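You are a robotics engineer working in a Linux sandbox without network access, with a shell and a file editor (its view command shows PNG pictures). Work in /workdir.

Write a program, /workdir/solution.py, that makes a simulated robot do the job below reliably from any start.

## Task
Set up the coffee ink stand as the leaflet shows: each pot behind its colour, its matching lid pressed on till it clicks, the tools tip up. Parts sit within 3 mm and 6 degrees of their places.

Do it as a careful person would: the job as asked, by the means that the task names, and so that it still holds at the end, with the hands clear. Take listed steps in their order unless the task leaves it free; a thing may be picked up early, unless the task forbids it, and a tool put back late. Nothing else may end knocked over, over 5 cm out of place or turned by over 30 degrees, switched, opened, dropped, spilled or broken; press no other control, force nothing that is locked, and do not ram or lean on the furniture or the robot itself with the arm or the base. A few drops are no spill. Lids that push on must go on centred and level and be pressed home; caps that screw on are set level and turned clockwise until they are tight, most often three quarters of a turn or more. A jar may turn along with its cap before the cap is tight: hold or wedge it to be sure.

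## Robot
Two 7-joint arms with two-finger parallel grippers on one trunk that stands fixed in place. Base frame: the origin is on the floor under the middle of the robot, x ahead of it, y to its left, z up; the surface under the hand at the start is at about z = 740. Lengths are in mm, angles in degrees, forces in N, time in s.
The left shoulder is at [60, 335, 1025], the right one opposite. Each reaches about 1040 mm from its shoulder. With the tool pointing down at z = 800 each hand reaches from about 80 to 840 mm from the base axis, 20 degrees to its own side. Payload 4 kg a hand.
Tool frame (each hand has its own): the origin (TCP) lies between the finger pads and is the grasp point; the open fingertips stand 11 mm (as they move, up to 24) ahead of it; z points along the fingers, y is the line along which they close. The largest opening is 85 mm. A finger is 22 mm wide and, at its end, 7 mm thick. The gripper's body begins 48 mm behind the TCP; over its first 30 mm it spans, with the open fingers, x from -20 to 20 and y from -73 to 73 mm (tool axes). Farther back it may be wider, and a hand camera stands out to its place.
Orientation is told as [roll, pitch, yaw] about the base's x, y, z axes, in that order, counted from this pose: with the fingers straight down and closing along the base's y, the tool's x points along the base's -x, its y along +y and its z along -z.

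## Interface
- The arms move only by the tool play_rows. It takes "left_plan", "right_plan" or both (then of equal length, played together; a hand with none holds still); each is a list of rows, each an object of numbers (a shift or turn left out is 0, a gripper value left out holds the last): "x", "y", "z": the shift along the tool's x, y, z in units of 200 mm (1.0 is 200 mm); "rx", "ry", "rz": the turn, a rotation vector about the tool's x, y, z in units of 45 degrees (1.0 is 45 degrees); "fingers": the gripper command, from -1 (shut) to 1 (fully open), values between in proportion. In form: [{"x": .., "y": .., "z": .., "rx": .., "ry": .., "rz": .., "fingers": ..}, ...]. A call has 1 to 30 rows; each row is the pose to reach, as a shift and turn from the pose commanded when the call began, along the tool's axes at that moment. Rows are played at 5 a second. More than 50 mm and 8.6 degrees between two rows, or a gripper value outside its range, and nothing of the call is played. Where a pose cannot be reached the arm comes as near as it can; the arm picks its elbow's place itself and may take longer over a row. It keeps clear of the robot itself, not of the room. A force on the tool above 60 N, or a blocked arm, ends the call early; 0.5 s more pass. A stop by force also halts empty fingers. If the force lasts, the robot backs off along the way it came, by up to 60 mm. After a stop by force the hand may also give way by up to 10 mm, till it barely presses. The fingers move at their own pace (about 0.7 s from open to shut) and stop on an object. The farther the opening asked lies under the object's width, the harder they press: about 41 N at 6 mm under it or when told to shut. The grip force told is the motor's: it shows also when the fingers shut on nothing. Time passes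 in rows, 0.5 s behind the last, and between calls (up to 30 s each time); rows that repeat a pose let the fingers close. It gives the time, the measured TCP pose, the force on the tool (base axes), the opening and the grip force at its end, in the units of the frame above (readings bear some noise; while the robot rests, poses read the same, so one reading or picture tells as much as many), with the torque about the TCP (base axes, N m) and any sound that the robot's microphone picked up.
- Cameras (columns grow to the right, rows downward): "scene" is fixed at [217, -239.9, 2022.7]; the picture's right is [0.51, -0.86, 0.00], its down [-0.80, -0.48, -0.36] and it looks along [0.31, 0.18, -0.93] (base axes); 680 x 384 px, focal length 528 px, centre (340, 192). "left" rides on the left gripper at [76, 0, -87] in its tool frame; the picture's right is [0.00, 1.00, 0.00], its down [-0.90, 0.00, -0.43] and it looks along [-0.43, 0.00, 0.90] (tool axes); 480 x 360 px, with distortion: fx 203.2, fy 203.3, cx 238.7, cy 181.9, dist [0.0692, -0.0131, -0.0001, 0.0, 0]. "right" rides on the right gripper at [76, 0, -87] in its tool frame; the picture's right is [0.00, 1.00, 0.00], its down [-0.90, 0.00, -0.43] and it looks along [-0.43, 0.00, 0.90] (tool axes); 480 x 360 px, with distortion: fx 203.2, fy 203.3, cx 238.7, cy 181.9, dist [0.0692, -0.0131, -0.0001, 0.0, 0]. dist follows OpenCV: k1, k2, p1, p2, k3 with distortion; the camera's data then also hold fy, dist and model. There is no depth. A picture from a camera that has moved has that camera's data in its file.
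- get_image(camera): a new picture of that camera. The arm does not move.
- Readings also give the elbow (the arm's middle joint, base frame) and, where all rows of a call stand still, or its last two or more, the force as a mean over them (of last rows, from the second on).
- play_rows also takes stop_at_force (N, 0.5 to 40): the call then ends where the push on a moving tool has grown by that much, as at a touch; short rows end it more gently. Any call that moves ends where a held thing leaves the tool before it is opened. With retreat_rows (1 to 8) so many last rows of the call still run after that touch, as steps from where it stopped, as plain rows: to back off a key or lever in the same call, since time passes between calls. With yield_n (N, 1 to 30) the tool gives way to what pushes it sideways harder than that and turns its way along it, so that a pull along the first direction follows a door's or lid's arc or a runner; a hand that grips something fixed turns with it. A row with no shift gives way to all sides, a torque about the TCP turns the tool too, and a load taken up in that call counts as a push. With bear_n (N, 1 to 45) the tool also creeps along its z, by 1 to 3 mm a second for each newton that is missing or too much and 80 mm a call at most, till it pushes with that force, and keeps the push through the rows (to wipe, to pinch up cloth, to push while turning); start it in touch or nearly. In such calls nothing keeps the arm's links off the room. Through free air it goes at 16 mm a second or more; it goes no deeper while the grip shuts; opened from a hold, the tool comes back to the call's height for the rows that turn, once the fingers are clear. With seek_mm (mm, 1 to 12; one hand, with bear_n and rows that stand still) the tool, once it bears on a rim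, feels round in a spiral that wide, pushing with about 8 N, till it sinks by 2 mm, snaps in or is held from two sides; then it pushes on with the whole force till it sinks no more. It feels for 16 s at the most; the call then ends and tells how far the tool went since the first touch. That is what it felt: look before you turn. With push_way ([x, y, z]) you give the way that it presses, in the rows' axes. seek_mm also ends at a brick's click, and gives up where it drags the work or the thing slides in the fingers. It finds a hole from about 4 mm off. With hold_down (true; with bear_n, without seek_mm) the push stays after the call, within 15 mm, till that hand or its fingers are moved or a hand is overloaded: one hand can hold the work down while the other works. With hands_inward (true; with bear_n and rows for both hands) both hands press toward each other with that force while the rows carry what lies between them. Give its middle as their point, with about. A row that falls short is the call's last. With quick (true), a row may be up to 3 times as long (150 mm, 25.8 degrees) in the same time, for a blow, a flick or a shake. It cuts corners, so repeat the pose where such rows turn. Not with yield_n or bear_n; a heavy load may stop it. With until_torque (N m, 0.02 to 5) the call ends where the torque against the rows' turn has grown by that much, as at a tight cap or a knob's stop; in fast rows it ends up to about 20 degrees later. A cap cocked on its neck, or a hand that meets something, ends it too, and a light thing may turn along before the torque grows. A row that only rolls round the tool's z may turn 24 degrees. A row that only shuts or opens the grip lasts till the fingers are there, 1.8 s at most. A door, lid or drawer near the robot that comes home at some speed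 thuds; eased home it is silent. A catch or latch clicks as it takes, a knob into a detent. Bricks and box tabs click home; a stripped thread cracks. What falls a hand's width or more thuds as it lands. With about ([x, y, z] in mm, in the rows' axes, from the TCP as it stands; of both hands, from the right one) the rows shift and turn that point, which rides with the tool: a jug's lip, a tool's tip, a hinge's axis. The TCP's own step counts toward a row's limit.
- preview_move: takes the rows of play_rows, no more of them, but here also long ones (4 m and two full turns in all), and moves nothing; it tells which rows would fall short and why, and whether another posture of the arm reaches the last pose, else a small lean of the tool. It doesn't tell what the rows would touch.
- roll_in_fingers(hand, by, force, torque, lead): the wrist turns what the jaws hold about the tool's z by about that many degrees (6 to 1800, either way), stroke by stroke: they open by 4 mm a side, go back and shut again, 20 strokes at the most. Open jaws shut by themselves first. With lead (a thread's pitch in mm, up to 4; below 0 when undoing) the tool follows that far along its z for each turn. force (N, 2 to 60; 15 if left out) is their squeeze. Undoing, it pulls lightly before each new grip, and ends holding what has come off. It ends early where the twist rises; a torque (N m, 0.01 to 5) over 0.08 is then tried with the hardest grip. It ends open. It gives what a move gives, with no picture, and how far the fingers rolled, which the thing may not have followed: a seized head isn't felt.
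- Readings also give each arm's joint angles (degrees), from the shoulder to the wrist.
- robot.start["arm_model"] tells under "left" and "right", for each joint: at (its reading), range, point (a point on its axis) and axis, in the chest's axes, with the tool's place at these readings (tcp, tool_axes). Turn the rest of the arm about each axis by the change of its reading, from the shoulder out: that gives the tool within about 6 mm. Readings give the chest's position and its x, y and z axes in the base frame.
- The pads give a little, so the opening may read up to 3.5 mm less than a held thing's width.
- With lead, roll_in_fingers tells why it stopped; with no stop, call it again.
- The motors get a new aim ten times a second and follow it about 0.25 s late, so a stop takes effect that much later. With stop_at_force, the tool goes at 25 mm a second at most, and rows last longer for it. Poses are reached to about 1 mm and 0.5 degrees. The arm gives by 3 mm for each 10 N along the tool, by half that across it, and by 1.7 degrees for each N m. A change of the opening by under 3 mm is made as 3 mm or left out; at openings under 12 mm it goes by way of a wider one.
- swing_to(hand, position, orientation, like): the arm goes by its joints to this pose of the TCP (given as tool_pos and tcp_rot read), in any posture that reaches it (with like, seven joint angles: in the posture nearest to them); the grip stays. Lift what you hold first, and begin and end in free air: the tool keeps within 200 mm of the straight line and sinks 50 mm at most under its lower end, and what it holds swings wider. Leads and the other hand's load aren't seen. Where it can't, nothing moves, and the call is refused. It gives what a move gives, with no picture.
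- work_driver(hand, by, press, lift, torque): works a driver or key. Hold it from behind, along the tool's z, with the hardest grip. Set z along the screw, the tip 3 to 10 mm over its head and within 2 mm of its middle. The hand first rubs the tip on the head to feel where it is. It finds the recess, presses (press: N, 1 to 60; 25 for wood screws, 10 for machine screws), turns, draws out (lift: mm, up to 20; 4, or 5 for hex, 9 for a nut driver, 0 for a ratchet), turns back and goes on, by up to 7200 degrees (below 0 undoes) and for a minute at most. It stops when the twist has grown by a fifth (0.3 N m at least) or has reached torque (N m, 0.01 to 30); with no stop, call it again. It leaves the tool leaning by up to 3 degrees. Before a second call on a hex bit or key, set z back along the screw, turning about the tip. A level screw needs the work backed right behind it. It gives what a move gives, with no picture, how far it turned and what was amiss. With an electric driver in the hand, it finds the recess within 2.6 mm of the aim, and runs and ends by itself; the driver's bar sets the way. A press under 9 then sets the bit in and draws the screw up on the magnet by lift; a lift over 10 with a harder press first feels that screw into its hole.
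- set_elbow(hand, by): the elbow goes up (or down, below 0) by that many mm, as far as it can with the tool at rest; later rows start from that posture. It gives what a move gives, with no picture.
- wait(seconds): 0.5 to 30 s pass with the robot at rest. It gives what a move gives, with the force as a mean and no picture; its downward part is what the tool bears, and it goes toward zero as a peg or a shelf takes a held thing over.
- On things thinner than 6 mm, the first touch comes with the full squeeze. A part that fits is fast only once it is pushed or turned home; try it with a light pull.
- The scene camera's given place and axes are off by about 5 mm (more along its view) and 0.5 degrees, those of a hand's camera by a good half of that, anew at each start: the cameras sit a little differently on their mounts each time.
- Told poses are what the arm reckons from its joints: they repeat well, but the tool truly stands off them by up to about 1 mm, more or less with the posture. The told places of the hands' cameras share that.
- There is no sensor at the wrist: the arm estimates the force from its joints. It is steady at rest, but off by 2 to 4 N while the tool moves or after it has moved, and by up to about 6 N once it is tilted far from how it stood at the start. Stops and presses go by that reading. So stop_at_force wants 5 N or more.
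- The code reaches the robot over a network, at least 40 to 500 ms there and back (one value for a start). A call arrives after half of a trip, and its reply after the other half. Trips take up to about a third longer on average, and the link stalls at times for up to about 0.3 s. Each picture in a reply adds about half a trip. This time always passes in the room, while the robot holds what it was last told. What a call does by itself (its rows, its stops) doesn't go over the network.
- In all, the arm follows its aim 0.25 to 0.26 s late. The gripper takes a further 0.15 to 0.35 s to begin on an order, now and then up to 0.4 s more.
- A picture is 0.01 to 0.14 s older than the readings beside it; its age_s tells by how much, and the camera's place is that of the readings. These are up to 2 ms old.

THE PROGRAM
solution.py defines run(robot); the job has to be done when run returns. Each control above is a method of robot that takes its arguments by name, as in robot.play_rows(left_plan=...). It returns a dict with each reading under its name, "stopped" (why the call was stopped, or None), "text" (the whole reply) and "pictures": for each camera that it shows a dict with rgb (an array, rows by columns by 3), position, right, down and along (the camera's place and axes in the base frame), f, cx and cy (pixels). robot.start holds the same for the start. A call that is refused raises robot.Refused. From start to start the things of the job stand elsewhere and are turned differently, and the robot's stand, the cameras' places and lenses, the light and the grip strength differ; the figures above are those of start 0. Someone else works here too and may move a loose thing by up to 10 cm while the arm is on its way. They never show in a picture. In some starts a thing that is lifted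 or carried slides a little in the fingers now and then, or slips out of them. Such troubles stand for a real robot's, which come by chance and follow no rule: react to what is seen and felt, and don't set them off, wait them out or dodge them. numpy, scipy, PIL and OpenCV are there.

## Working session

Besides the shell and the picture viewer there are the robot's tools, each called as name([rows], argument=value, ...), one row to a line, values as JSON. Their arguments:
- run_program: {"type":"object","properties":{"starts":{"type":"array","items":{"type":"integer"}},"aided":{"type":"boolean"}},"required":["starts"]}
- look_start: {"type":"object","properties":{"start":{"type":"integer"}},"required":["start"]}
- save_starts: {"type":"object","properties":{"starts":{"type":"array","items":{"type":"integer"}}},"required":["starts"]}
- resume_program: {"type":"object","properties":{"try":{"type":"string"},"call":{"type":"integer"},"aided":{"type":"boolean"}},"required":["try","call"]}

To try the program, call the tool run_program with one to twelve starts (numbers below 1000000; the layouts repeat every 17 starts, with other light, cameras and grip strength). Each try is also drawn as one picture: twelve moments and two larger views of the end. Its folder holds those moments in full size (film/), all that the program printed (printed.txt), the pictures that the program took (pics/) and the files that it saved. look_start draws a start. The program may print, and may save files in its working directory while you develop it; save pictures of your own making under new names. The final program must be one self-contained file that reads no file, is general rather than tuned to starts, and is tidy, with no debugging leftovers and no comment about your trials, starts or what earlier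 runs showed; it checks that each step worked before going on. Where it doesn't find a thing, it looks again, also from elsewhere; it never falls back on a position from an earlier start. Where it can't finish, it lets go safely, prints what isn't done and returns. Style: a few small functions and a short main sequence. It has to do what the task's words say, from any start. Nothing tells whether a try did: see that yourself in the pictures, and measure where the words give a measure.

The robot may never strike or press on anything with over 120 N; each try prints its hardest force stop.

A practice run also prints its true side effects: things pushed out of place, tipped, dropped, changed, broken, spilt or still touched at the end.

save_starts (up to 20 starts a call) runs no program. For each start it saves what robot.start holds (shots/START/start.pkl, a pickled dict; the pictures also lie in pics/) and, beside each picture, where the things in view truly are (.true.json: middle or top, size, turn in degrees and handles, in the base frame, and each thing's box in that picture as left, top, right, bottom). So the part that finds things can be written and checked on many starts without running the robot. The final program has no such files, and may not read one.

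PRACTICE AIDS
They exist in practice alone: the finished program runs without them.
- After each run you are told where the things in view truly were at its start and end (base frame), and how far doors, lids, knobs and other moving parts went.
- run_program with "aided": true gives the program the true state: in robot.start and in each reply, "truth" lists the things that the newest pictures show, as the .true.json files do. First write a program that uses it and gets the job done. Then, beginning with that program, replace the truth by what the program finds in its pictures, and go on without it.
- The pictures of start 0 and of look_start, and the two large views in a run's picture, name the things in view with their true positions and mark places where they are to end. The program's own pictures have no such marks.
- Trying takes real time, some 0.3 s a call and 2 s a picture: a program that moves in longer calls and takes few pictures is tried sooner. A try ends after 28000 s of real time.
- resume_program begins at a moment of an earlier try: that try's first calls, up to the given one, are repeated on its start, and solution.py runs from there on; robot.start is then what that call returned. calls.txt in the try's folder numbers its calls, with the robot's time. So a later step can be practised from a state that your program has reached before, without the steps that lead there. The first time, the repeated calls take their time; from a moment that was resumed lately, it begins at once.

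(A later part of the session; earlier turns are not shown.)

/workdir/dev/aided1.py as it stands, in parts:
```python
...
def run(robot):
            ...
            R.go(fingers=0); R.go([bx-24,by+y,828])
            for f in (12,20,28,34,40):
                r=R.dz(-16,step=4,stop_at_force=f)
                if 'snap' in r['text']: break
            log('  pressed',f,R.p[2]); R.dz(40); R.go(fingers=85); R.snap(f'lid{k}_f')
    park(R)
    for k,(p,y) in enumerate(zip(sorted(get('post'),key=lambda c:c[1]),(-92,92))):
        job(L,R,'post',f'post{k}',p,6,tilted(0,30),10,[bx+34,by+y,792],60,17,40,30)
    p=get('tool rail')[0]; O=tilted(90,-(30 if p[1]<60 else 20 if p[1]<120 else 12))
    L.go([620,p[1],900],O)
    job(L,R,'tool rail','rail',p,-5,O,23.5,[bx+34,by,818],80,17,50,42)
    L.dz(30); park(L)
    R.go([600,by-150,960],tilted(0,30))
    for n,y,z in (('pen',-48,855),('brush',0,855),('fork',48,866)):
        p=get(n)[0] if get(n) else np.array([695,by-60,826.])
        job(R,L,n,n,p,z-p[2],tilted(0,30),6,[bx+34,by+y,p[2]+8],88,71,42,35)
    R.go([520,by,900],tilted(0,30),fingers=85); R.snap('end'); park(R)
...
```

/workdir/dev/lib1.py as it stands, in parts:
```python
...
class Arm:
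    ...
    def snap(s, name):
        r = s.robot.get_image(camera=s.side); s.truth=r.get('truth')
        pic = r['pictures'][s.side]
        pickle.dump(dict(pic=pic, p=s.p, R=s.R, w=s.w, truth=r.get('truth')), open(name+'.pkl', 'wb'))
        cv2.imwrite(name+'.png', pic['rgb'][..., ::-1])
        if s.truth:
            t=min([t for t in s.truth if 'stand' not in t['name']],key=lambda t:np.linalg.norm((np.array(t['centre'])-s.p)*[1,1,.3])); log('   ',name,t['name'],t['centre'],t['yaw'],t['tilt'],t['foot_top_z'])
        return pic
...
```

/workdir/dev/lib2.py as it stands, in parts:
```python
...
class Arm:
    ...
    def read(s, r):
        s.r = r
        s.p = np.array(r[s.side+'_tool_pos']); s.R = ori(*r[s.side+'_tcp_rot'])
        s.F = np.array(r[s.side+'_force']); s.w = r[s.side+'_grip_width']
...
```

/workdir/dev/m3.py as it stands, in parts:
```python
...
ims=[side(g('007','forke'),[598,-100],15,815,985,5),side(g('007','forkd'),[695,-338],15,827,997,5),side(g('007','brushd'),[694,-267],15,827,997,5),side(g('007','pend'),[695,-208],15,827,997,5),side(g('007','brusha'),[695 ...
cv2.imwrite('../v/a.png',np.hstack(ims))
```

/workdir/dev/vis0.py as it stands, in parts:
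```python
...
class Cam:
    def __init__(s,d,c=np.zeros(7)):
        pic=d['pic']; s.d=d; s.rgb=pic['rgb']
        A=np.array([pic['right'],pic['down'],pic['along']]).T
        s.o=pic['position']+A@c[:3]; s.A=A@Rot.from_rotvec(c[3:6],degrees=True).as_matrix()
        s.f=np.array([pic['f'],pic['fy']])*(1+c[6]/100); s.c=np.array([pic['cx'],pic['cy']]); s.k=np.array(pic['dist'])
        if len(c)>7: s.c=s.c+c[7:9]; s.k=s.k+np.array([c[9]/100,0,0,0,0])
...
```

View /workdir/v/a.png

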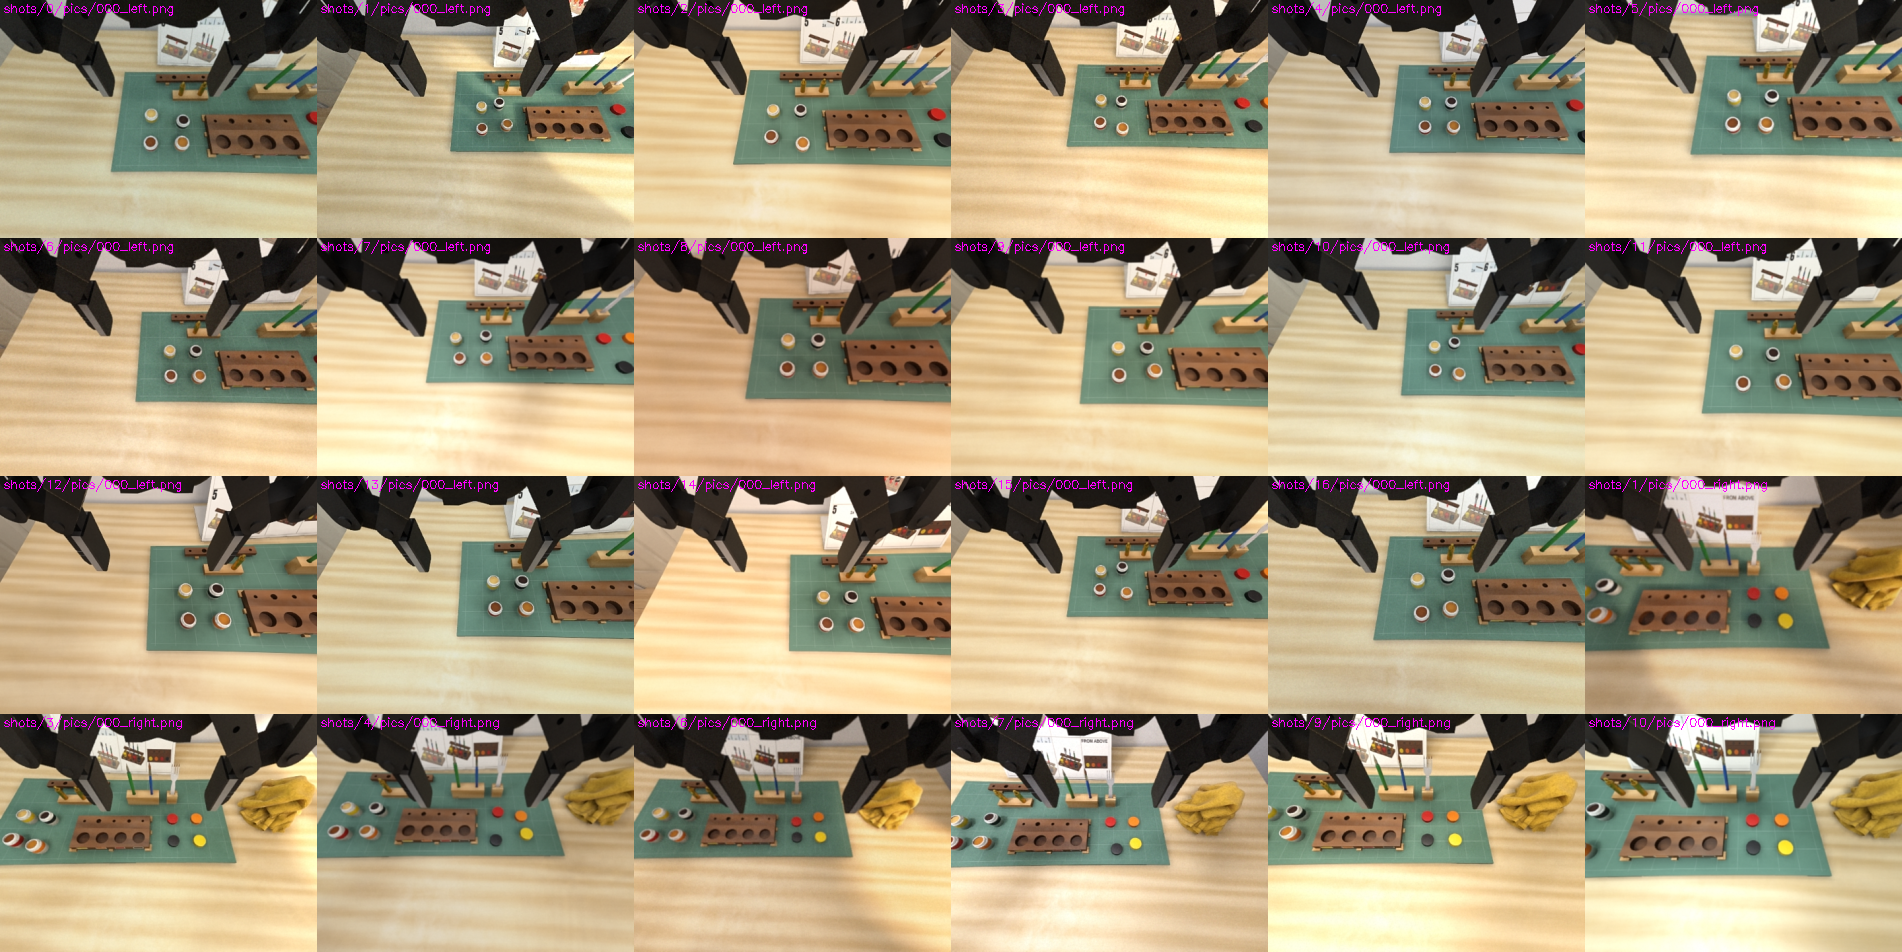

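```bash
mkdir -p /workdir/src && cd /workdir/src && cat > p1_geometry.py <<'EOF'
"""Sets up the coffee ink stand in the leaflet's order: pots, lids, posts, rail, tools.

Parts are found by their colours and measured by fitting their outlines to the pictures of the hand
cameras. Poses are 4x4 matrices in mm; the origin of a part is the middle of its foot.
"""
from dataclasses import dataclass, field

import cv2
import numpy as np
from numpy.linalg import inv, norm
from scipy.ndimage import gaussian_filter1d
from scipy.optimize import least_squares, linear_sum_assignment
from scipy.spatial.transform import Rotation


class Trouble(Exception):
    """A step did not work."""


# ---------------------------------------------------------------- geometry

def frame(x=0.0, y=0.0, z=0.0, roll=0.0, pitch=0.0, yaw=0.0):
    pose = np.eye(4)
    pose[:3, :3] = Rotation.from_euler("xyz", [roll, pitch, yaw], degrees=True).as_matrix()
    pose[:3, 3] = x, y, z
    return pose


def place_of(pose):
    return pose[:3, 3]


def angles_of(pose):
    return Rotation.from_matrix(pose[:3, :3]).as_euler("xyz", degrees=True)


def lean_of(pose):
    return np.degrees(np.arccos(np.clip(pose[2, 2], -1, 1)))


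def raised(pose, height):
    return frame(z=height) @ pose


def apply(pose, points):
    return points @ pose[:3, :3].T + place_of(pose)


def span(low, high, step):
    return np.linspace(low, high, int(round((high - low) / step)) + 1)


def grid(xs, ys, zs):
    return np.stack(np.meshgrid(xs, ys, zs), -1).reshape(-1, 3).astype(float)


def arc(radius, z, start=-180, end=180, centre=(0, 0), step=12):
    turn = np.radians(span(start, end, step))
    return np.c_[centre[0] + radius * np.cos(turn), centre[1] + radius * np.sin(turn), z + 0 * turn]


def line(start, end, step=3):
    return np.linspace(start, end, int(norm(np.subtract(end, start)) / step) + 2)


def rectangle(half_x, half_y, z, step=5):
    corners = [(half_x, half_y, z), (-half_x, half_y, z), (-half_x, -half_y, z), (half_x, -half_y, z)]
    return [line(corners[k - 1], corners[k], step) for k in range(4)]


EOF
cat > p2_kit.py <<'EOF'
# ---------------------------------------------------------------- the kit

@dataclass
class Shape:
    """How a part looks. A round part's x axis is taken to face the camera."""
    spots: list                                 # (colour, points that show it)
    edges: list                                 # polylines along visible edges
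    walls: list = field(default_factory=list)   # (radius, bottom, top) of a round part


INKS = ("black", "red", "orange", "yellow")
POCKET_X, POCKET_YS, POCKET_RADIUS = -24, (-82.5, -27.5, 27.5, 82.5), 18.6
RACK_X, RACK_HOLES = 34, {-92: 4.5, -48: 6.1, 0: 5.1, 48: 7.8, 92: 4.5}


def rack_holes(x, z):
    return [arc(radius, z, centre=(x, y), step=18) for y, radius in RACK_HOLES.items()]


def pot_shape(ink):
    return Shape([(ink, np.vstack([arc(18, z, -60, 60, step=30) for z in (17, 22)])),
                  ("white", np.vstack([arc(14.2, 38, step=30), arc(16, 32, -60, 60, step=20)])),
                  ("not white", arc(6, 36, step=60))],
                 [arc(15.3, 38, 100, 260), arc(13, 38, -60, 60), arc(18, 27, -66, 66), arc(18, 13, -66, 66)],
                 [(18, 8, 29)])


def lid_shape(ink):
    return Shape([(ink, np.vstack([arc(6, 12, step=90), arc(15, 12, step=30), arc(18.5, 4, -40, 40, step=20)])),
                  ("not " + ink, np.vstack([arc(24, 12, 90, 270, step=20), arc(24, 0, -60, 60, step=20)]))],
                 [arc(18.5, 11.5, 90, 270, step=8), arc(18.5, 0, -60, 60, step=8)],
                 [(18.5, 1, 11)])


def shaft_spots(colour, radius, bottom, top):
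    heights = span(bottom + 3, top - 3, 6)
    return [(colour, grid(radius * 0.8, [-radius / 2, radius / 2], heights)),
            ("not " + colour, grid(0, [-radius - 4, radius + 4], heights))]


def fork_shape():
    profile = [(6.0, 42), (5.0, 90), (11, 108), (11, 145)]
    edges = [line((0, side * y0, z0), (0, side * y1, z1))
             for side in (-1, 1) for (y0, z0), (y1, z1) in zip(profile, profile[1:])]
    return Shape([("white", np.vstack([grid(0, [-2, 2], span(46, 100, 6)), grid(0, [-8, 0, 8], [110, 115])])),
                  ("not white", grid(0, [-10, 10], span(44, 86, 6)))], edges)


BASE = Shape([("brown", grid([-48, 5, 20, 48], span(-108, 108, 36), 22)),
              ("mat", np.vstack(rectangle(80, 141, 11, step=30))),
              ("not brown", np.vstack(rectangle(66, 127, 11, step=30)))],
             rectangle(54, 115, 22) + rack_holes(RACK_X, 22)
             + [arc(POCKET_RADIUS, 22, centre=(POCKET_X, y)) for y in POCKET_YS])
RAIL = Shape([("brown", grid([-9, 0, 9], [-103, -75, -62, -24, 24, 62, 75, 103], 10)),
              ("not brown", grid([-28, 28], span(-100, 100, 25), 5)),
              ("not brown", grid([-9, 0, 9], [-118, 118], 5))],
             rectangle(14, 108, 10) + rack_holes(0, 10))
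POST = Shape(shaft_spots("brass", 8, 12, 54),
             [arc(8, 12, -60, 60), arc(4, 66, 110, 250, step=24)], [(8, 13, 53), (4, 58, 65)])
PEN = Shape(shaft_spots("green", 5.5, 42, 124), [], [(5.5, 44, 120)])
BRUSH = Shape(shaft_spots("blue", 4.5, 42, 115), [], [(4.5, 44, 112)])
FORK = fork_shape()


EOF
cat > p3_vision.py <<'EOF'
# ---------------------------------------------------------------- seeing

def colour_masks(rgb):
    """Which pixels show which colour; brightness is judged against the mat's."""
    hue, saturation, value = cv2.split(cv2.cvtColor(cv2.GaussianBlur(rgb, (0, 0), 0.7) / 255, cv2.COLOR_RGB2HSV))
    hue = (hue + 60) % 360 - 60

    def tone(low, high, least):
        return (hue > low) & (hue < high) & (saturation > least)

    mat = tone(75, 195, 0.12)
    value = value / (np.median(value[mat]) if mat.any() else 0.5)
    return {"mat": mat & (value > 0.45),
            "black": (value < 0.75) & (saturation * value < 0.11),
            "white": (value > 0.8) & (saturation < 0.27) & ~mat,
            "brown": tone(0, 32, 0.18) & (saturation < 0.72) & (value < 1.45),
            "red": tone(-20, 14, 0.45) & (value > 0.5),
            "orange": tone(16, 42, 0.58) & (saturation * value > 0.62),
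            "yellow": tone(42, 68, 0.45) & (value > 0.8),
            "brass": tone(28, 75, 0.58) & (value < 1.5),
            "green": tone(85, 145, 0.42),
            "blue": tone(200, 250, 0.35)}


class View:
    """A picture of a hand camera, with the camera's pose and the pixels that the gripper leaves clear."""

    def __init__(self, picture, mount, hand_pose, opening):
        told = np.eye(4)
        told[:3] = np.column_stack([picture[key] for key in ("right", "down", "along", "position")])
        self.pose = told @ mount
        self.focal = np.array([picture["f"], picture.get("fy", picture["f"])])
        self.centre = np.array([picture["cx"], picture["cy"]])
        self.bend = picture.get("dist", (0, 0))[:2]
        self.rgb = np.asarray(picture["rgb"], np.float32)
        self.masks = {"clear": self.clear_of_gripper(hand_pose, opening)}
        for colour, mask in colour_masks(self.rgb).items():
            self.masks[colour] = mask & self.masks["clear"]
            self.masks["not " + colour] = ~mask & self.masks["clear"]

    def clear_of_gripper(self, hand_pose, opening):
        clear = np.zeros(self.rgb.shape[:2], np.uint8)
        clear[4:-45, 4:-4] = 1
        gap = opening / 2
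        tip = 32.5 - np.sqrt(57.15 ** 2 - (gap - 5) ** 2)
        finger = [(12, gap - 1, tip - 1), (12, gap + 9, tip - 1), (12, gap + 18, tip + 45), (12, gap - 1, tip + 70)]
        links = [(19, gap, tip + 42), (14, gap + 34, tip + 44), (19, 2, 85), (14, 85, 85)]
        for corners in (finger, links):
            for side in (-1, 1):
                solid = np.vstack([np.multiply(corners, (face, side, 1)) for face in (-1, 1)])
                cv2.fillConvexPoly(clear, cv2.convexHull(self.pixels(apply(hand_pose, solid)).astype(np.int32)), 0)
        return clear > 0

    def pixels(self, points, remount=np.eye(4)):
        local = apply(inv(self.pose @ remount), points)
        flat = local[..., :2] / np.maximum(local[..., 2:], 1)
        square = np.minimum((flat ** 2).sum(-1, keepdims=True), 3)
        return flat * (1 + self.bend[0] * square + self.bend[1] * square ** 2) * self.focal + self.centre

    def shows(self, colour, pixels):
        mask = self.masks[colour]
        column, row = np.moveaxis(np.clip(pixels + 0.5, 0, np.subtract(mask.shape[::-1], 1)).astype(int), -1, 0)
        return mask[row, column]

    def edge_offsets(self, pixels, normals, reach):
        """How far along each normal the clearest nearby edge lies; NaN where there is none."""
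        steps = span(-reach - 2, reach + 2, 0.25)
        probes = (pixels[:, None] + steps[:, None] * normals[:, None]).astype(np.float32)
        profile = cv2.remap(self.rgb, probes[..., 0], probes[..., 1], cv2.INTER_CUBIC, borderMode=cv2.BORDER_REPLICATE)
        slope = norm(gaussian_filter1d(profile, 2.5, axis=1, order=1), axis=2) * 4
        peaks = (slope >= np.roll(slope, 1, 1)) & (slope > np.roll(slope, -1, 1)) & (abs(steps) <= reach) & (slope > 6)
        best = (peaks * slope * np.exp(-(steps / reach) ** 2)).argmax(1)
        return np.where(peaks.any(1), steps[best], np.nan)


def eye_bearing(shape, pose, shifts, view):
    """Direction (as a complex number) in which a round part sees the camera, for each shift of it."""
    eye = apply(inv(pose), place_of(view.pose)) - shifts
    return eye[..., 0] + 1j * eye[..., 1] if shape.walls else np.ones(eye.shape[:-1])


def turned(points, bearing):
    flat = (points[..., 0] + 1j * points[..., 1]) * np.exp(1j * np.angle(bearing))
    return np.stack(np.broadcast_arrays(flat.real, flat.imag, points[..., 2]), -1)


def likeness(shape, pose, shifts, views):
    """How well the views show the shape's colours (0 to 1), for each shift along the pose's axes."""
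    score = np.ones(len(shifts))
    for colour, points in shape.spots:
        alive = score > 0.25
        hits = seen = 0
        for view in views:
            bearing = eye_bearing(shape, pose, shifts[alive, None], view)
            pixels = view.pixels(apply(pose, turned(points, bearing) + shifts[alive, None]))
            hits = hits + view.shows(colour, pixels).mean(1)
            seen = seen + view.shows("clear", pixels).mean(1)
        score[alive] *= hits / np.maximum(seen, 0.6 * len(views))
        score[~alive] = 0
    return score ** (1 / len(shape.spots))


def best_match(shape, poses, shifts, views):
    """The shifted pose at which the colours agree best, and how well they do."""
    scores = np.array([likeness(shape, pose, shifts, views) for pose in poses])
    which, best = np.unravel_index(scores.argmax(), scores.shape)
    plateau = (scores[which] > scores.max() - 0.02) & (norm(shifts - shifts[best], axis=1) < 15)
    return poses[which] @ frame(*shifts[plateau].mean(0)), scores.max()


def sighted_edges(shape, pose, view, reach):
    """Points of the outline that are in view, the pixels where edges lie near them, and their normals."""
    bearing = eye_bearing(shape, pose, np.zeros(3), view)
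    curves = list(shape.edges)
    for radius, bottom, top in shape.walls:
        x = radius * min(radius / abs(bearing), 0.9)
        y = np.sqrt(radius ** 2 - x ** 2)
        curves += [line((x, side * y, bottom), (x, side * y, top), 2) for side in (-1, 1)]
    ends = turned(np.vstack([np.stack([curve[:-1], curve[1:]], 1) for curve in curves]), bearing)
    pixels = view.pixels(apply(pose, ends))
    normals = (pixels[:, 1] - pixels[:, 0])[:, ::-1] * (1, -1)
    normals /= norm(normals, axis=1, keepdims=True) + 1e-9
    middles = pixels.mean(1)
    found = middles + normals * view.edge_offsets(middles, normals, reach)[:, None]
    clear = view.shows("clear", middles)
    return ends.mean(1)[clear], found[clear], normals[clear]


def agreement(shape, pose, view):
    """The share of the outline in view that lies on an edge of the picture."""
    points, found, _ = sighted_edges(shape, pose, view, 2.5)
    return (norm(view.pixels(apply(pose, points)) - found, axis=1) < 1.3).sum() / max(len(points), 20)


def adjust(shape, pose, views, slack, reaches):
    """Lays the outline on the pictures' edges. Slack tells how far the pose (six values: shifts and turns
    along its own axes) and the camera's mount (six more) may be off. Gives the pose and the mount's change."""
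    slack = np.asarray(slack, float)
    scale = np.diag(slack)[:, slack > 0]

    def changed(guess):
        change = scale @ guess
        return pose @ frame(*change[:6]), frame(*change[6:])

    def misses(guess, sightings, reach):
        moved, remount = changed(guess)
        gaps = np.concatenate([((view.pixels(apply(moved, points), remount) - found) * normals).sum(1)
                               for view, (points, found, normals) in zip(views, sightings)])
        gaps = np.nan_to_num(gaps) / (reach / 4)
        return np.r_[np.sign(gaps) * np.sqrt(np.log1p(gaps ** 2)), guess]

    guess = np.zeros(scale.shape[1])
    for reach in reaches:
        moved, remount = changed(guess)
        sightings = [sighted_edges(shape, view.pose @ inv(view.pose @ remount) @ moved, view, reach) for view in views]
        guess = least_squares(misses, guess, args=(sightings, reach), max_nfev=12).x
    return changed(guess)


def fit(shape, pose, views, slack, reaches=(6, 4, 2.5, 2)):
    return adjust(shape, pose, views, slack, reaches)[0]


EOF
cd ../dev && cat > t0.py <<'EOF'
import pickle,glob,time,sys
for f in ('p1_geometry','p2_kit','p3_vision'): exec(compile(open(f'/workdir/src/{f}.py').read(),f,'exec'))
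np.set_printoptions(precision=2,suppress=True,linewidth=180)
def load(f): return pickle.load(open(f,'rb'))
def mk(d,mount=np.eye(4)):
    H=np.eye(4); H[:3,:3]=d['R']@np.diag([-1,1,-1.]); H[:3,3]=d['p']
    v=View(d['pic'],mount,H,d['w']); v.truth=d['truth']; v.H=H; return v
def six(P): return np.r_[place_of(P),angles_of(P)]
def draw(view,items=(),sc=2,crop=None,mask=True):
    im=view.rgb.astype(np.uint8)[...,::-1].copy()
    im=cv2.resize(im,None,fx=sc,fy=sc,interpolation=cv2.INTER_CUBIC)
    if mask:
        c,_=cv2.findContours(cv2.resize(view.masks['clear'].astype(np.uint8),None,fx=sc,fy=sc),cv2.RETR_LIST,cv2.CHAIN_APPROX_NONE); cv2.drawContours(im,c,-1,(255,255,0))
    for sh,P in items:
        pts,found,_=sighted_edges(sh,P,view,2.5); px=view.pixels(apply(P,pts))
        for a,b in zip(px,found):
            cv2.circle(im,tuple(((a+.5)*sc).astype(int).tolist()),1,(255,0,255) if norm(a-b)<1.3 else (255,128,0),-1)
    if crop is not None:
        c=(view.pixels(np.array(crop[0],float))+.5)*sc; im=cv2.getRectSubPix(im,crop[1],tuple(map(float,c.round())))
    return im[::-1,::-1].copy()
def mont(ims,cols,out='/workdir/v/a.png'):
    ims=list(ims)
    while len(ims)%cols: ims.append(ims[0]*0)
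    cv2.imwrite(out,np.vstack([np.hstack(ims[i:i+cols]) for i in range(0,len(ims),cols)]))
EOF
cat > t1.py <<'EOF'
exec(open('t0.py').read())
M={}
for s in (0,2,5,8,11):
  for side in ('left','right'):
    D=[load(f'../runs/011_start{s}/cal_{side}{k}.pkl') for k in range(7)]
    V=[mk(d) for d in D]
    c=[t for t in D[0]['truth'] if 'base' in t['name']][0]['centre']
    t=time.time()
    P,sc=best_match(BASE,[frame(565,-50,749)],grid(span(-100,100,4),span(-200,200,4),0),V[:1])
    P0=P.copy()
    P,m=adjust(BASE,P,V,[10,10,10,.3,.3,5,4,4,4,1,1,1],(14,10,7,4,2.5,2,2))
    V=[mk(d,m) for d in D]; M[s,side]=(P,m)
    print(s,side,(place_of(P0)-c)[:2],round(sc,2),six(P)-np.r_[c[:2],749,0,0,0],six(m),np.array([agreement(BASE,P,v) for v in V]),round(time.time()-t,1))
    print('     per view',np.array([place_of(fit(BASE,P,[v],[2,2,2,.2,.2,.5]))-place_of(P) for v in V]).std(0))
pickle.dump(M,open('mounts.pkl','wb'))
s=2
mont([draw(mk(load(f'../runs/011_start{s}/{n}.pkl'),M[s,h][1]),[(BASE,M[s,h][0])],sc=1.3) for n,h in [('cal_left0','left'),('pot_strong_d','left'),('post1_d','left'),('rail_d','left'),('lid1_d','right'),('brush_d','right')]],3)
EOF
python3 t1.py
```

```text
0 left [-2.  0.] 1.0 [-0.3  -0.31 -0.81 -0.04  0.01  0.06] [ 2.33  1.05 -1.91  0.17 -0.13 -0.05] [0.98 1.   1.   0.99 0.99 0.97 0.95] 0.5
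     per view [0.1  0.11 0.16]
0 right [2. 2.] 1.0 [ 0.49 -0.87  0.47  0.   -0.09  0.01] [-0.24 -0.    1.7  -0.16 -0.06 -0.2 ] [0.98 0.99 0.98 0.98 1.   1.   0.95] 0.5
     per view [0.09 0.1  0.06]
2 left [ 0. -4.] 1.0 [-0.18  0.48 -0.41 -0.02 -0.1   0.04] [ 1.12 -0.63  1.32 -0.33  0.1   0.13] [0.99 1.   1.   0.99 1.   0.97 0.93] 0.5
     per view [0.11 0.16 0.1 ]
2 right [-2.  0.] 0.99 [-0.86  0.55 -0.29 -0.17 -0.01 -0.11] [-1.23 -0.36 -4.19 -0.11 -0.09  0.15] [0.99 0.99 0.99 0.99 1.   0.99 0.93] 0.5
     per view [0.11 0.1  0.12]
5 left [ 2. -2.] 1.0 [ 0.16  0.22 -0.45 -0.12 -0.17  0.07] [ 0.74 -1.3   3.75 -0.17 -0.04 -0.34] [0.99 1.   0.96 1.   1.   0.97 0.91] 0.5
     per view [0.08 0.08 0.19]
5 right [-2.  2.] 0.99 [ 0.57  1.3  -0.06 -0.03 -0.16 -0.  ] [-2.9   1.01 -7.72 -0.22 -0.04  0.06] [0.99 1.   0.96 1.   1.   0.99 0.93] 0.6
     per view [0.11 0.13 0.12]
8 left [ 0. -2.] 0.99 [-0.   -0.11 -0.63 -0.02 -0.16  0.1 ] [ 1.17 -0.45 -5.38 -0.02  0.37 -0.32] [0.99 1.   0.95 0.99 0.98 0.96 0.92] 0.6
     per view [0.15 0.11 0.19]
8 right [ 6. -2.] 1.0 [ 1.16 -1.56  0.79  0.19 -0.3   0.03] [ 0.5  -3.03 -0.31 -0.1   0.12  0.26] [0.99 1.   0.99 0.99 1.   0.97 0.94] 0.5
     per view [0.13 0.1  0.25]
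11 left [-2. -6.] 1.0 [ 0.19  0.01 -0.77  0.08 -0.11  0.19] [ 2.92  0.44 -0.22  0.07  0.4  -0.06] [0.98 1.   0.98 0.99 0.98 0.97 0.93] 0.5
     per view [0.14 0.12 0.12]
11 right [6. 2.] 1.0 [ 3.1   1.17  0.81  0.3  -0.24 -0.1 ] [-1.06 -2.24 -5.19 -0.27  0.25  0.48] [0.99 0.99 0.99 0.99 1.   1.   0.94] 0.5
     per view [0.1  0.2  0.16]
```

View /workdir/v/a.png

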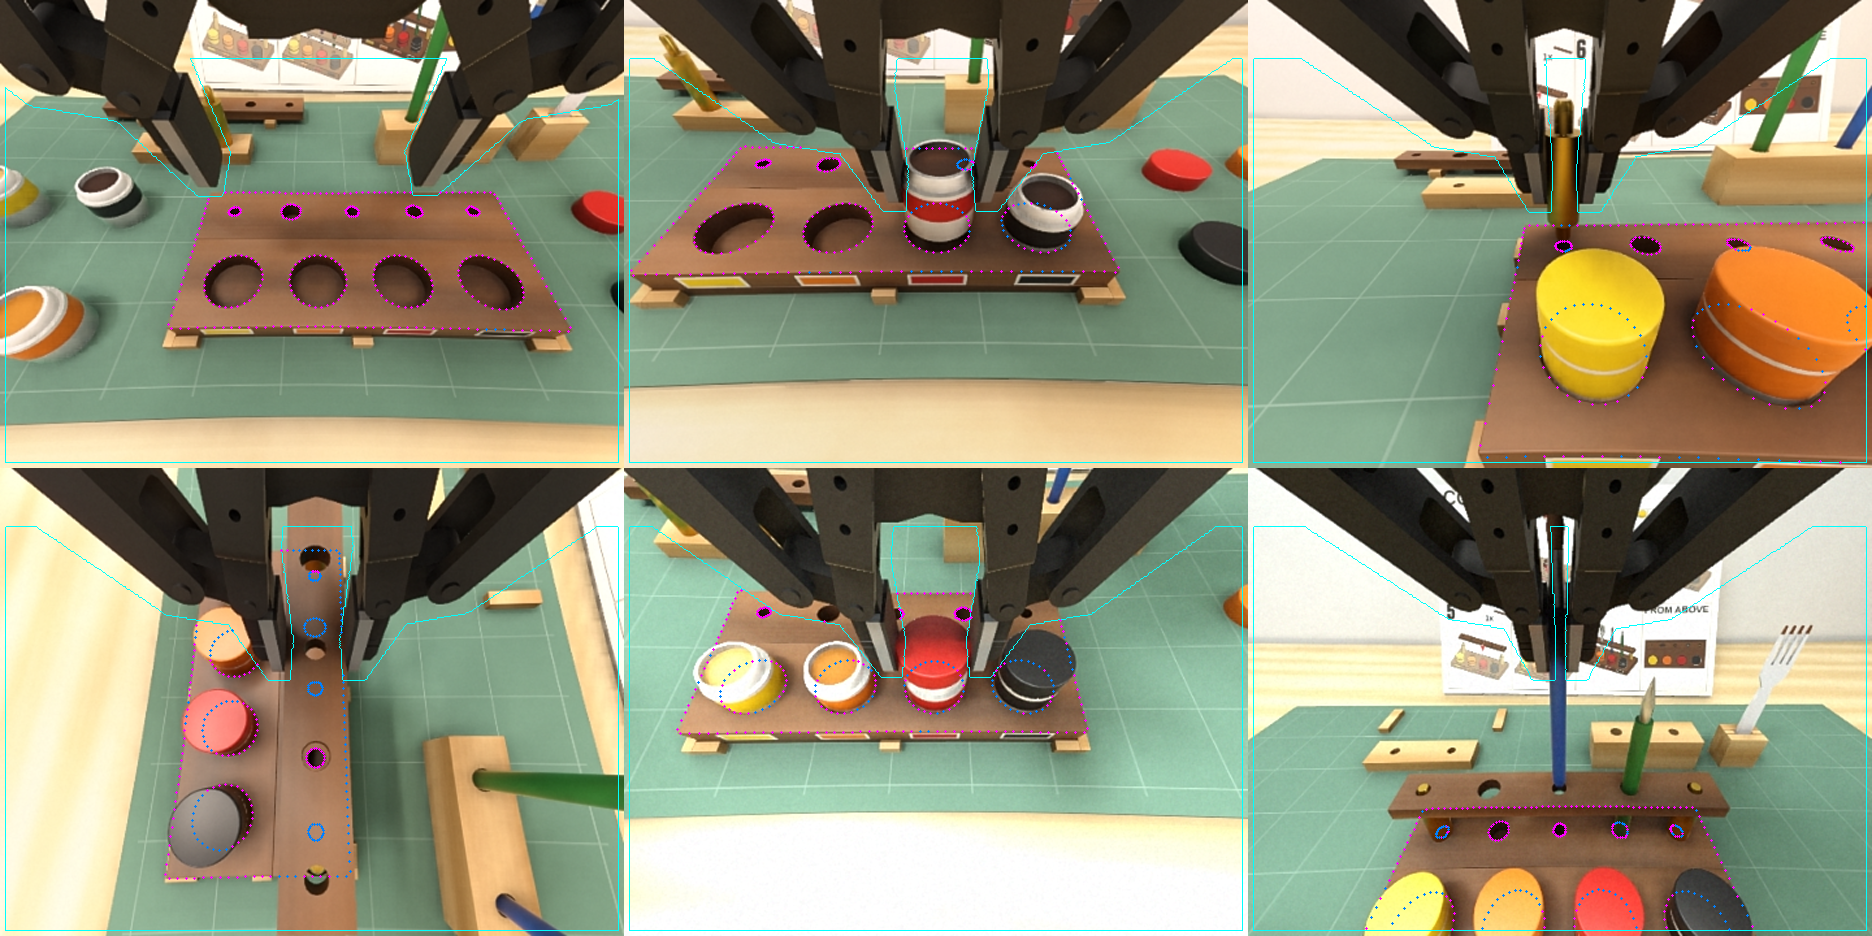

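```bash
cd /workdir/dev && cat > t2.py <<'EOF'
exec(open('t0.py').read())
M=pickle.load(open('mounts.pkl','rb'))
J=[('pot_dark',pot_shape('black'),'left'),('pot_strong',pot_shape('red'),'left'),('pot_light',pot_shape('orange'),'left'),('pot_pale',pot_shape('yellow'),'left')]+[(f'lid{k}',lid_shape(INKS[k]),'right') for k in range(4)]+[('post0',POST,'left'),('post1',POST,'left'),('rail',RAIL,'left'),('pen',PEN,'right'),('brush',BRUSH,'right'),('fork',FORK,'right')]
ims=[]
for n,sh,h in J:
  out=[]
  for s in (0,2,5,8,11):
    B,m=M[s,h]
    V=[mk(load(f'../runs/011_start{s}/{n}_{k}.pkl'),m) for k in 'abd']
    bt=[t for t in load(f'../runs/011_start{s}/cal_left0.pkl')['truth'] if 'base' in t['name']][0]['centre']
    t=min([t for t in V[1].truth if 'stand' not in t['name']],key=lambda t:norm((np.array(t['centre'])-place_of(V[1].H))[:2]))
    T=B@frame(t['centre'][0]-bt[0],t['centre'][1]-bt[1],t['foot_top_z'][0]-749)
    P0,sc=best_match(sh,[T],grid(span(-40,40,2),span(-40,40,2),0),V[:1])
    P=fit(sh,P0,V[:2],[3,3,1.5,0,0,3 if n=='rail' else 0])
    Bd=fit(BASE,B,V[2:],[.7,.7,.7,0,0,.3],(3,2,2))
    out.append(np.r_[place_of(inv(T)@P0)[:2],sc,place_of(inv(T)@P),[agreement(sh,P,v) for v in V[:2]],place_of(inv(B)@Bd)])
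    if s==2 and n in('pot_strong','lid0','post1','pen','brush','fork'):
        ims+=[draw(v,[(sh,P)],sc=4 if n[:2] in('po','li') else 2.4,crop=(apply(P,np.array([0,0,20 if n[:3]=='pot' else 6 if n[0]=='l' else 35 if n[0:2]=='po' else 85])),(310,460))) for v in V[:2]]
  print(n); o=np.array(out); print('  min',o.min(0)); print('  max',o.max(0))
mont(ims,6)
EOF
python3 t2.py
```

```text
pot_dark
  min [ 0.    0.    0.82  1.28 -0.21 -2.17  0.94  0.67 -0.43 -0.   -0.  ]
  max [ 2.    2.    0.97  2.85  0.13 -0.43  0.96  0.81  0.07  0.52  0.34]
pot_strong
  min [ 0.   -1.    0.86  0.82 -0.35 -2.31  0.94  0.67 -0.52 -0.09 -0.34]
  max [2.   0.   0.95 2.42 0.15 0.38 0.96 0.73 0.46 0.36 0.14]
pot_light
  min [ 0.   -0.    0.77  1.17 -0.07 -0.75  0.97  0.61 -0.19 -0.32  0.  ]
  max [ 2.    0.    0.89  1.4   0.21 -0.06  1.    0.69  0.17  0.02  0.27]
pot_pale
  min [-0.   -2.    0.89  0.78 -0.77 -0.91  0.9   0.61 -0.39 -0.03  0.14]
  max [2.   0.   1.   1.76 0.26 0.33 0.97 0.72 0.12 0.34 0.59]
lid0
  min [ 2.   -0.67  1.    0.55 -0.66 -1.36  1.    0.92 -0.25 -0.29 -0.08]
  max [ 3.33  0.    1.    1.36  0.37 -0.37  1.    1.    0.53 -0.11  0.26]
lid1
  min [ 2.   -1.    1.    0.05 -0.67 -0.8   0.98  0.94 -0.42 -0.32 -0.1 ]
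  max [3.   1.   1.   0.89 0.43 0.11 1.   1.   0.44 0.11 0.27]
lid2
  min [ 2.   -1.    0.91 -0.22 -0.84 -0.74  0.98  0.96 -0.22 -0.23 -0.16]
  max [2.   0.   1.   1.07 0.51 0.47 1.   1.   0.82 0.14 0.24]
lid3
  min [ 2.    0.    1.    0.01 -0.86 -0.62  0.96  0.98 -0.51 -0.24 -0.36]
  max [3.2  0.5  1.   1.   0.31 1.09 1.   1.   0.61 0.33 0.36]
post0
  min [ 4.   -0.57  1.    1.2  -0.47 -1.27  0.91  0.88 -0.28 -0.19 -0.32]
  max [ 6.2  -0.15  1.    2.06 -0.01 -0.86  0.97  1.    0.97  0.22 -0.11]
post1
  min [-10.    -0.77   1.     0.65  -0.76  -3.91   0.82   0.88   0.07  -0.24  -0.06]
  max [ 9.29  0.55  1.    2.77 -0.02 -0.64  0.98  0.98  0.84  0.11  0.21]
rail
  min [ 0.   -1.06  0.94 -0.07 -0.66 -0.09  0.99  0.99  0.14 -0.51 -0.27]
  max [ 1.    2.    1.    0.5  -0.09  0.59  1.    1.    0.93  0.1   0.74]
pen
  min [ 4.   -0.    0.93  5.7  -0.08 -0.    0.97  0.96 -0.03 -0.13 -0.52]
  max [14.    0.29  1.   10.84  0.79  0.    1.    1.    0.87  0.56  0.38]
brush
  min [ 2.    0.    0.96  8.28 -0.14 -0.    0.96  0.99 -0.23 -0.56 -0.32]
  max [10.    0.    1.   14.69  0.65  0.    1.    1.    0.64  0.89  0.08]
fork
  min [ 0.13 -0.4   1.   -0.2  -0.07  0.59  0.88  0.69 -1.82 -0.45 -0.63]
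  max [ 2.4   0.67  1.    0.3   0.35  1.87  0.99  0.86 -0.55  0.89 -0.24]
```

View /workdir/v/a.png

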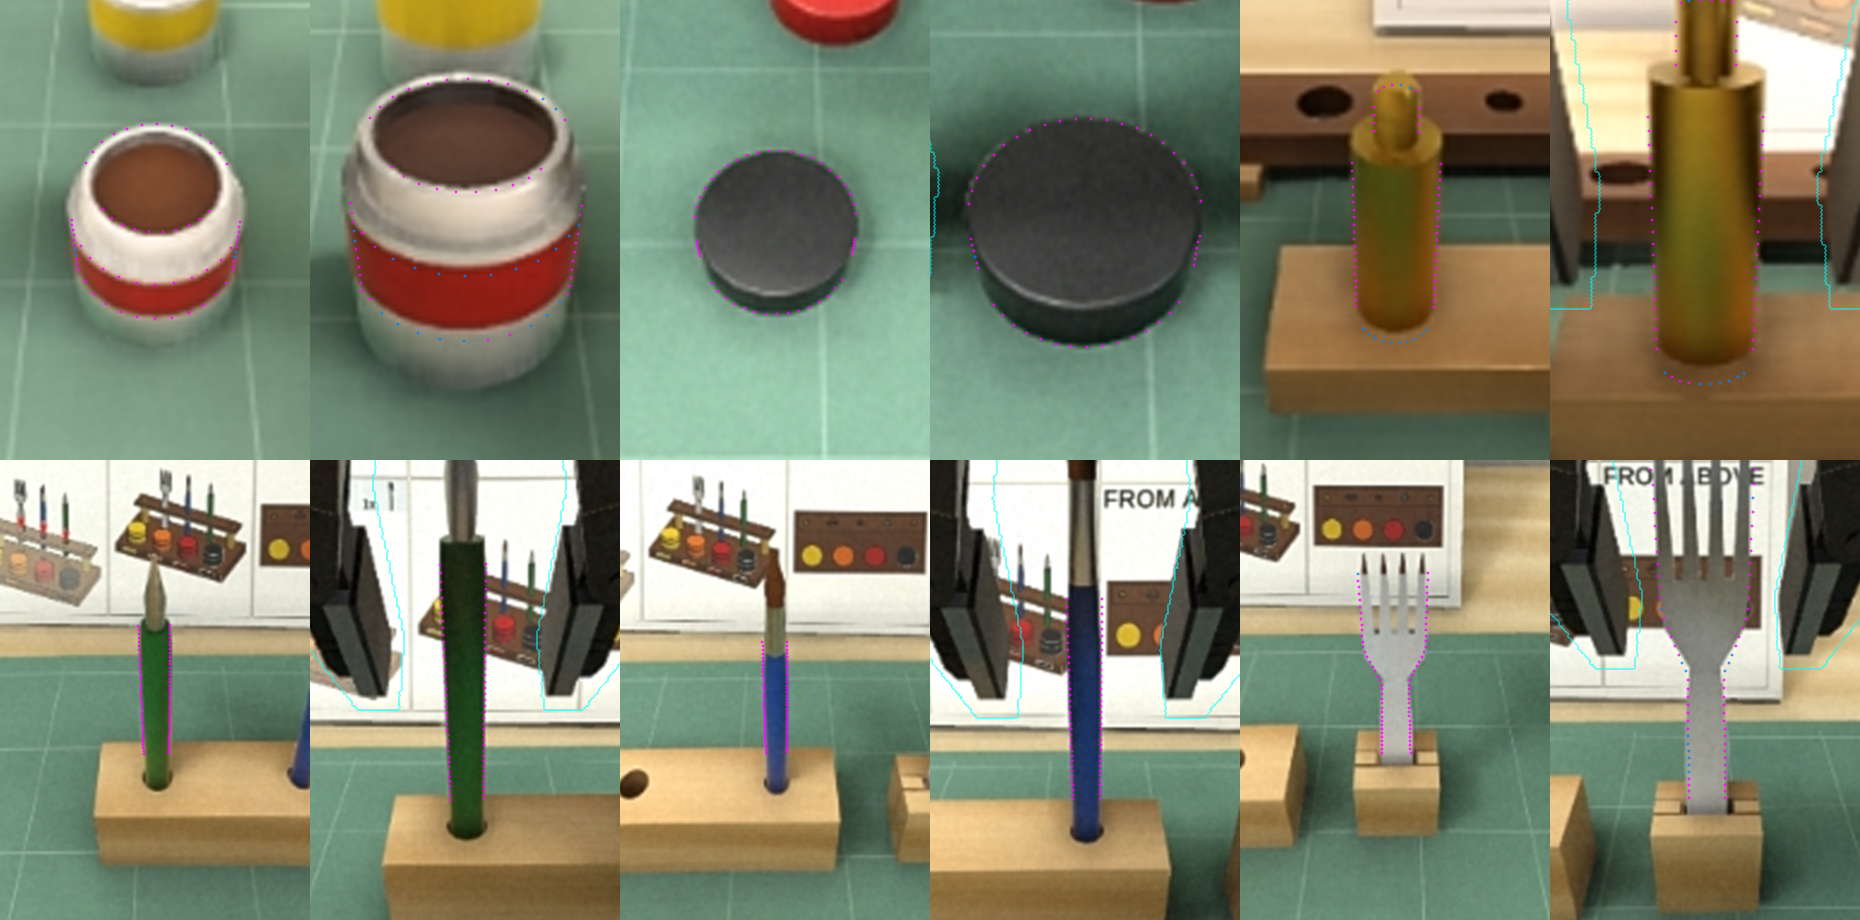

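```bash
cd /workdir/dev && cat > t3.py <<'EOF'
exec(open('t0.py').read())
M=pickle.load(open('mounts.pkl','rb'))
def samp(v,P):
    uv=v.pixels(P).astype(np.float32); return cv2.remap(v.rgb,uv[...,0],uv[...,1],cv2.INTER_CUBIC)
def get(n,h,k,s):
    B,m=M[s,h]; v=mk(load(f'../runs/011_start{s}/{n}_{k}.pkl'),m)
    bt=[t for t in load(f'../runs/011_start{s}/cal_left0.pkl')['truth'] if 'base' in t['name']][0]['centre']
    t=min([t for t in v.truth if 'stand' not in t['name'] and 'tool rail' not in t['name']],key=lambda t:norm((np.array(t['centre'])-place_of(v.H))*[1,1,.1]))
    return v,B@frame(t['centre'][0]-bt[0],t['centre'][1]-bt[1],t['foot_top_z'][0]-749)
def peaks(prof,x,th=8):
    g=norm(gaussian_filter1d(prof,3,axis=0,order=1),axis=-1)/(x[1]-x[0]); k=np.where((g>np.roll(g,1))&(g>=np.roll(g,-1))&(g>th))[0]
    return [(round(float(x[i]),1),int(g[i])) for i in k]
S=(0,2,5,8,11)
z=span(-4,34,.1)
for n in('pot_strong','pot_dark','pot_pale'):
  for k in 'ab': print(n,k,peaks(np.mean([samp(v,apply(T,np.c_[-18+0*z,0*z,z])[None])[0] for v,T in [get(n,'left',k,s) for s in S]],0),z,15))
x=span(-20,20,.1)
for k in 'ab': print('top',k,peaks(np.mean([samp(v,apply(T,np.c_[x,0*x,38+0*x])[None])[0] for v,T in [get('pot_dark','left',k,s) for s in S]],0),x,15))
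ims=[]
for n,h,k,z1 in (('post1','left','b',70),('post1','left','d',70),('pen','right','b',160),('pen','right','d',160),('brush','right','b',160),('brush','right','d',160),('fork','right','b',160),('fork','right','d',160),('fork','right','a',160),('pot_dark','left','b',70)):
    sc=5.5 if z1>100 else 5.5*164/74
    w=20 if n[:3]=='pot' else 12
    Y,Z=np.meshgrid(np.arange(w,-w,-1/sc),np.linspace(z1,-4,902))
    im=np.mean([samp(v,apply(T,np.dstack([0*Y,Y,Z]))) for v,T in [get(n,h,k,s) for s in S]],0)
    W=[]
    for zz in range(2,z1-4,10 if z1>100 else 6):
        p=sorted(peaks(im[abs(Z[:,0]-zz).argmin()][::-1],Y[0][::-1],6),key=lambda a:-a[1]); a=[q for q,_ in p if q<-1]; b=[q for q,_ in p if q>1]
        if a and b: W.append(f'{zz}:{(b[0]-a[0])/2:.1f}')
    print(n,k,' '.join(W))
    im=im.clip(0,255).astype(np.uint8)[...,::-1].copy()
    for zz in range(0,z1,10): y=abs(Z[:,0]-zz).argmin(); cv2.line(im,(0,y),(25,y),(255,0,255)); cv2.putText(im,str(zz),(0,y-2),0,.35,(255,0,255))
    ims.append(im)
cv2.imwrite('../v/a.png',np.hstack(ims))
print(load('../runs/011_start2/pen_d.pkl')['truth'][:2])
EOF
python3 t3.py
```

```text
pot_strong a [(16.8, 52), (29.6, 86)]
pot_strong b [(3.3, 27), (15.1, 16), (16.9, 79), (29.6, 139), (32.0, 38), (33.7, 17)]
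pot_dark a [(17.0, 59), (29.5, 103)]
pot_dark b [(-0.5, 35), (2.4, 17), (14.4, 16), (16.4, 97), (29.2, 163), (31.7, 29), (33.6, 27)]
pot_pale a [(16.9, 22), (18.0, 22), (28.9, 37), (29.8, 36)]
pot_pale b [(3.1, 23), (16.7, 43), (29.3, 73), (31.9, 50), (33.6, 38)]
top a [(-14.9, 16), (-12.5, 184), (10.3, 60), (13.4, 118), (15.6, 97)]
top b [(-12.3, 138), (13.5, 132), (15.7, 88)]
post1 b 2:8.8 8:4.9 14:7.8 20:7.7 26:7.6 32:6.3 38:7.8 44:7.8 50:7.8 56:3.6 62:3.6
post1 d 2:3.4 8:4.0 14:7.8 20:7.8 26:9.5 32:9.8 38:10.3 44:10.8 50:3.2 56:5.5 62:5.8
pen b 42:5.6 52:4.9 62:5.2 72:5.3 82:5.3 92:5.3 102:5.3 112:5.3 122:4.9 132:3.1 142:2.6 152:2.1
pen d 2:4.7 12:4.7 22:4.9 32:4.9 42:5.3 52:5.1 62:5.1 72:5.2 82:5.3 92:6.5 102:7.1 112:7.9 122:6.6 132:6.9 142:5.2 152:6.5
brush b 42:4.6 52:4.0 62:4.2 72:4.2 82:4.2 92:4.3 102:4.0 112:3.8 122:3.2 132:2.8 142:3.1 152:1.9
brush d 2:3.8 12:4.0 22:4.0 32:4.0 42:4.1 52:4.0 62:4.2 72:4.1 82:4.2 92:5.5 102:5.8 112:6.2 122:2.4 132:4.2 142:3.0 152:2.4
fork b 42:6.8 52:6.7 62:6.5 72:6.1 82:5.2 92:4.3 102:8.6 112:11.1 122:7.8 132:7.6 142:6.0 152:9.8
fork d 2:6.7 12:7.3 22:7.1 32:6.9 42:6.8 52:6.6 62:6.5 72:6.2 82:5.2 92:8.9 102:9.9 112:8.7 122:7.1 132:7.6 142:8.0 152:7.1
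fork a 42:7.8 52:6.6 62:6.5 72:6.2 82:5.5 92:4.6 102:9.3 112:11.0 122:9.0 132:6.1 142:9.2 152:9.0
pot_dark b 2:13.2 8:17.1 14:9.5 20:16.5 26:17.9 32:10.6 38:13.1 44:8.6 50:8.8 56:9.0 62:14.4
[{'name': 'pale coffee ink pot', 'centre': [541.0, 82.0, 776.0], 'size': [36.0, 36.0, 38.0], 'yaw': -89.0, 'tilt': 0, 'foot_top_z': [757.0, 795.0]}, {'name': 'light coffee ink pot', 'centre': [542.0, 27.0, 776.0], 'size': [36.0, 36.0, 38.0], 'yaw': -165.0, 'tilt': 0, 'foot_top_z': [757.0, 795.0]}]
```

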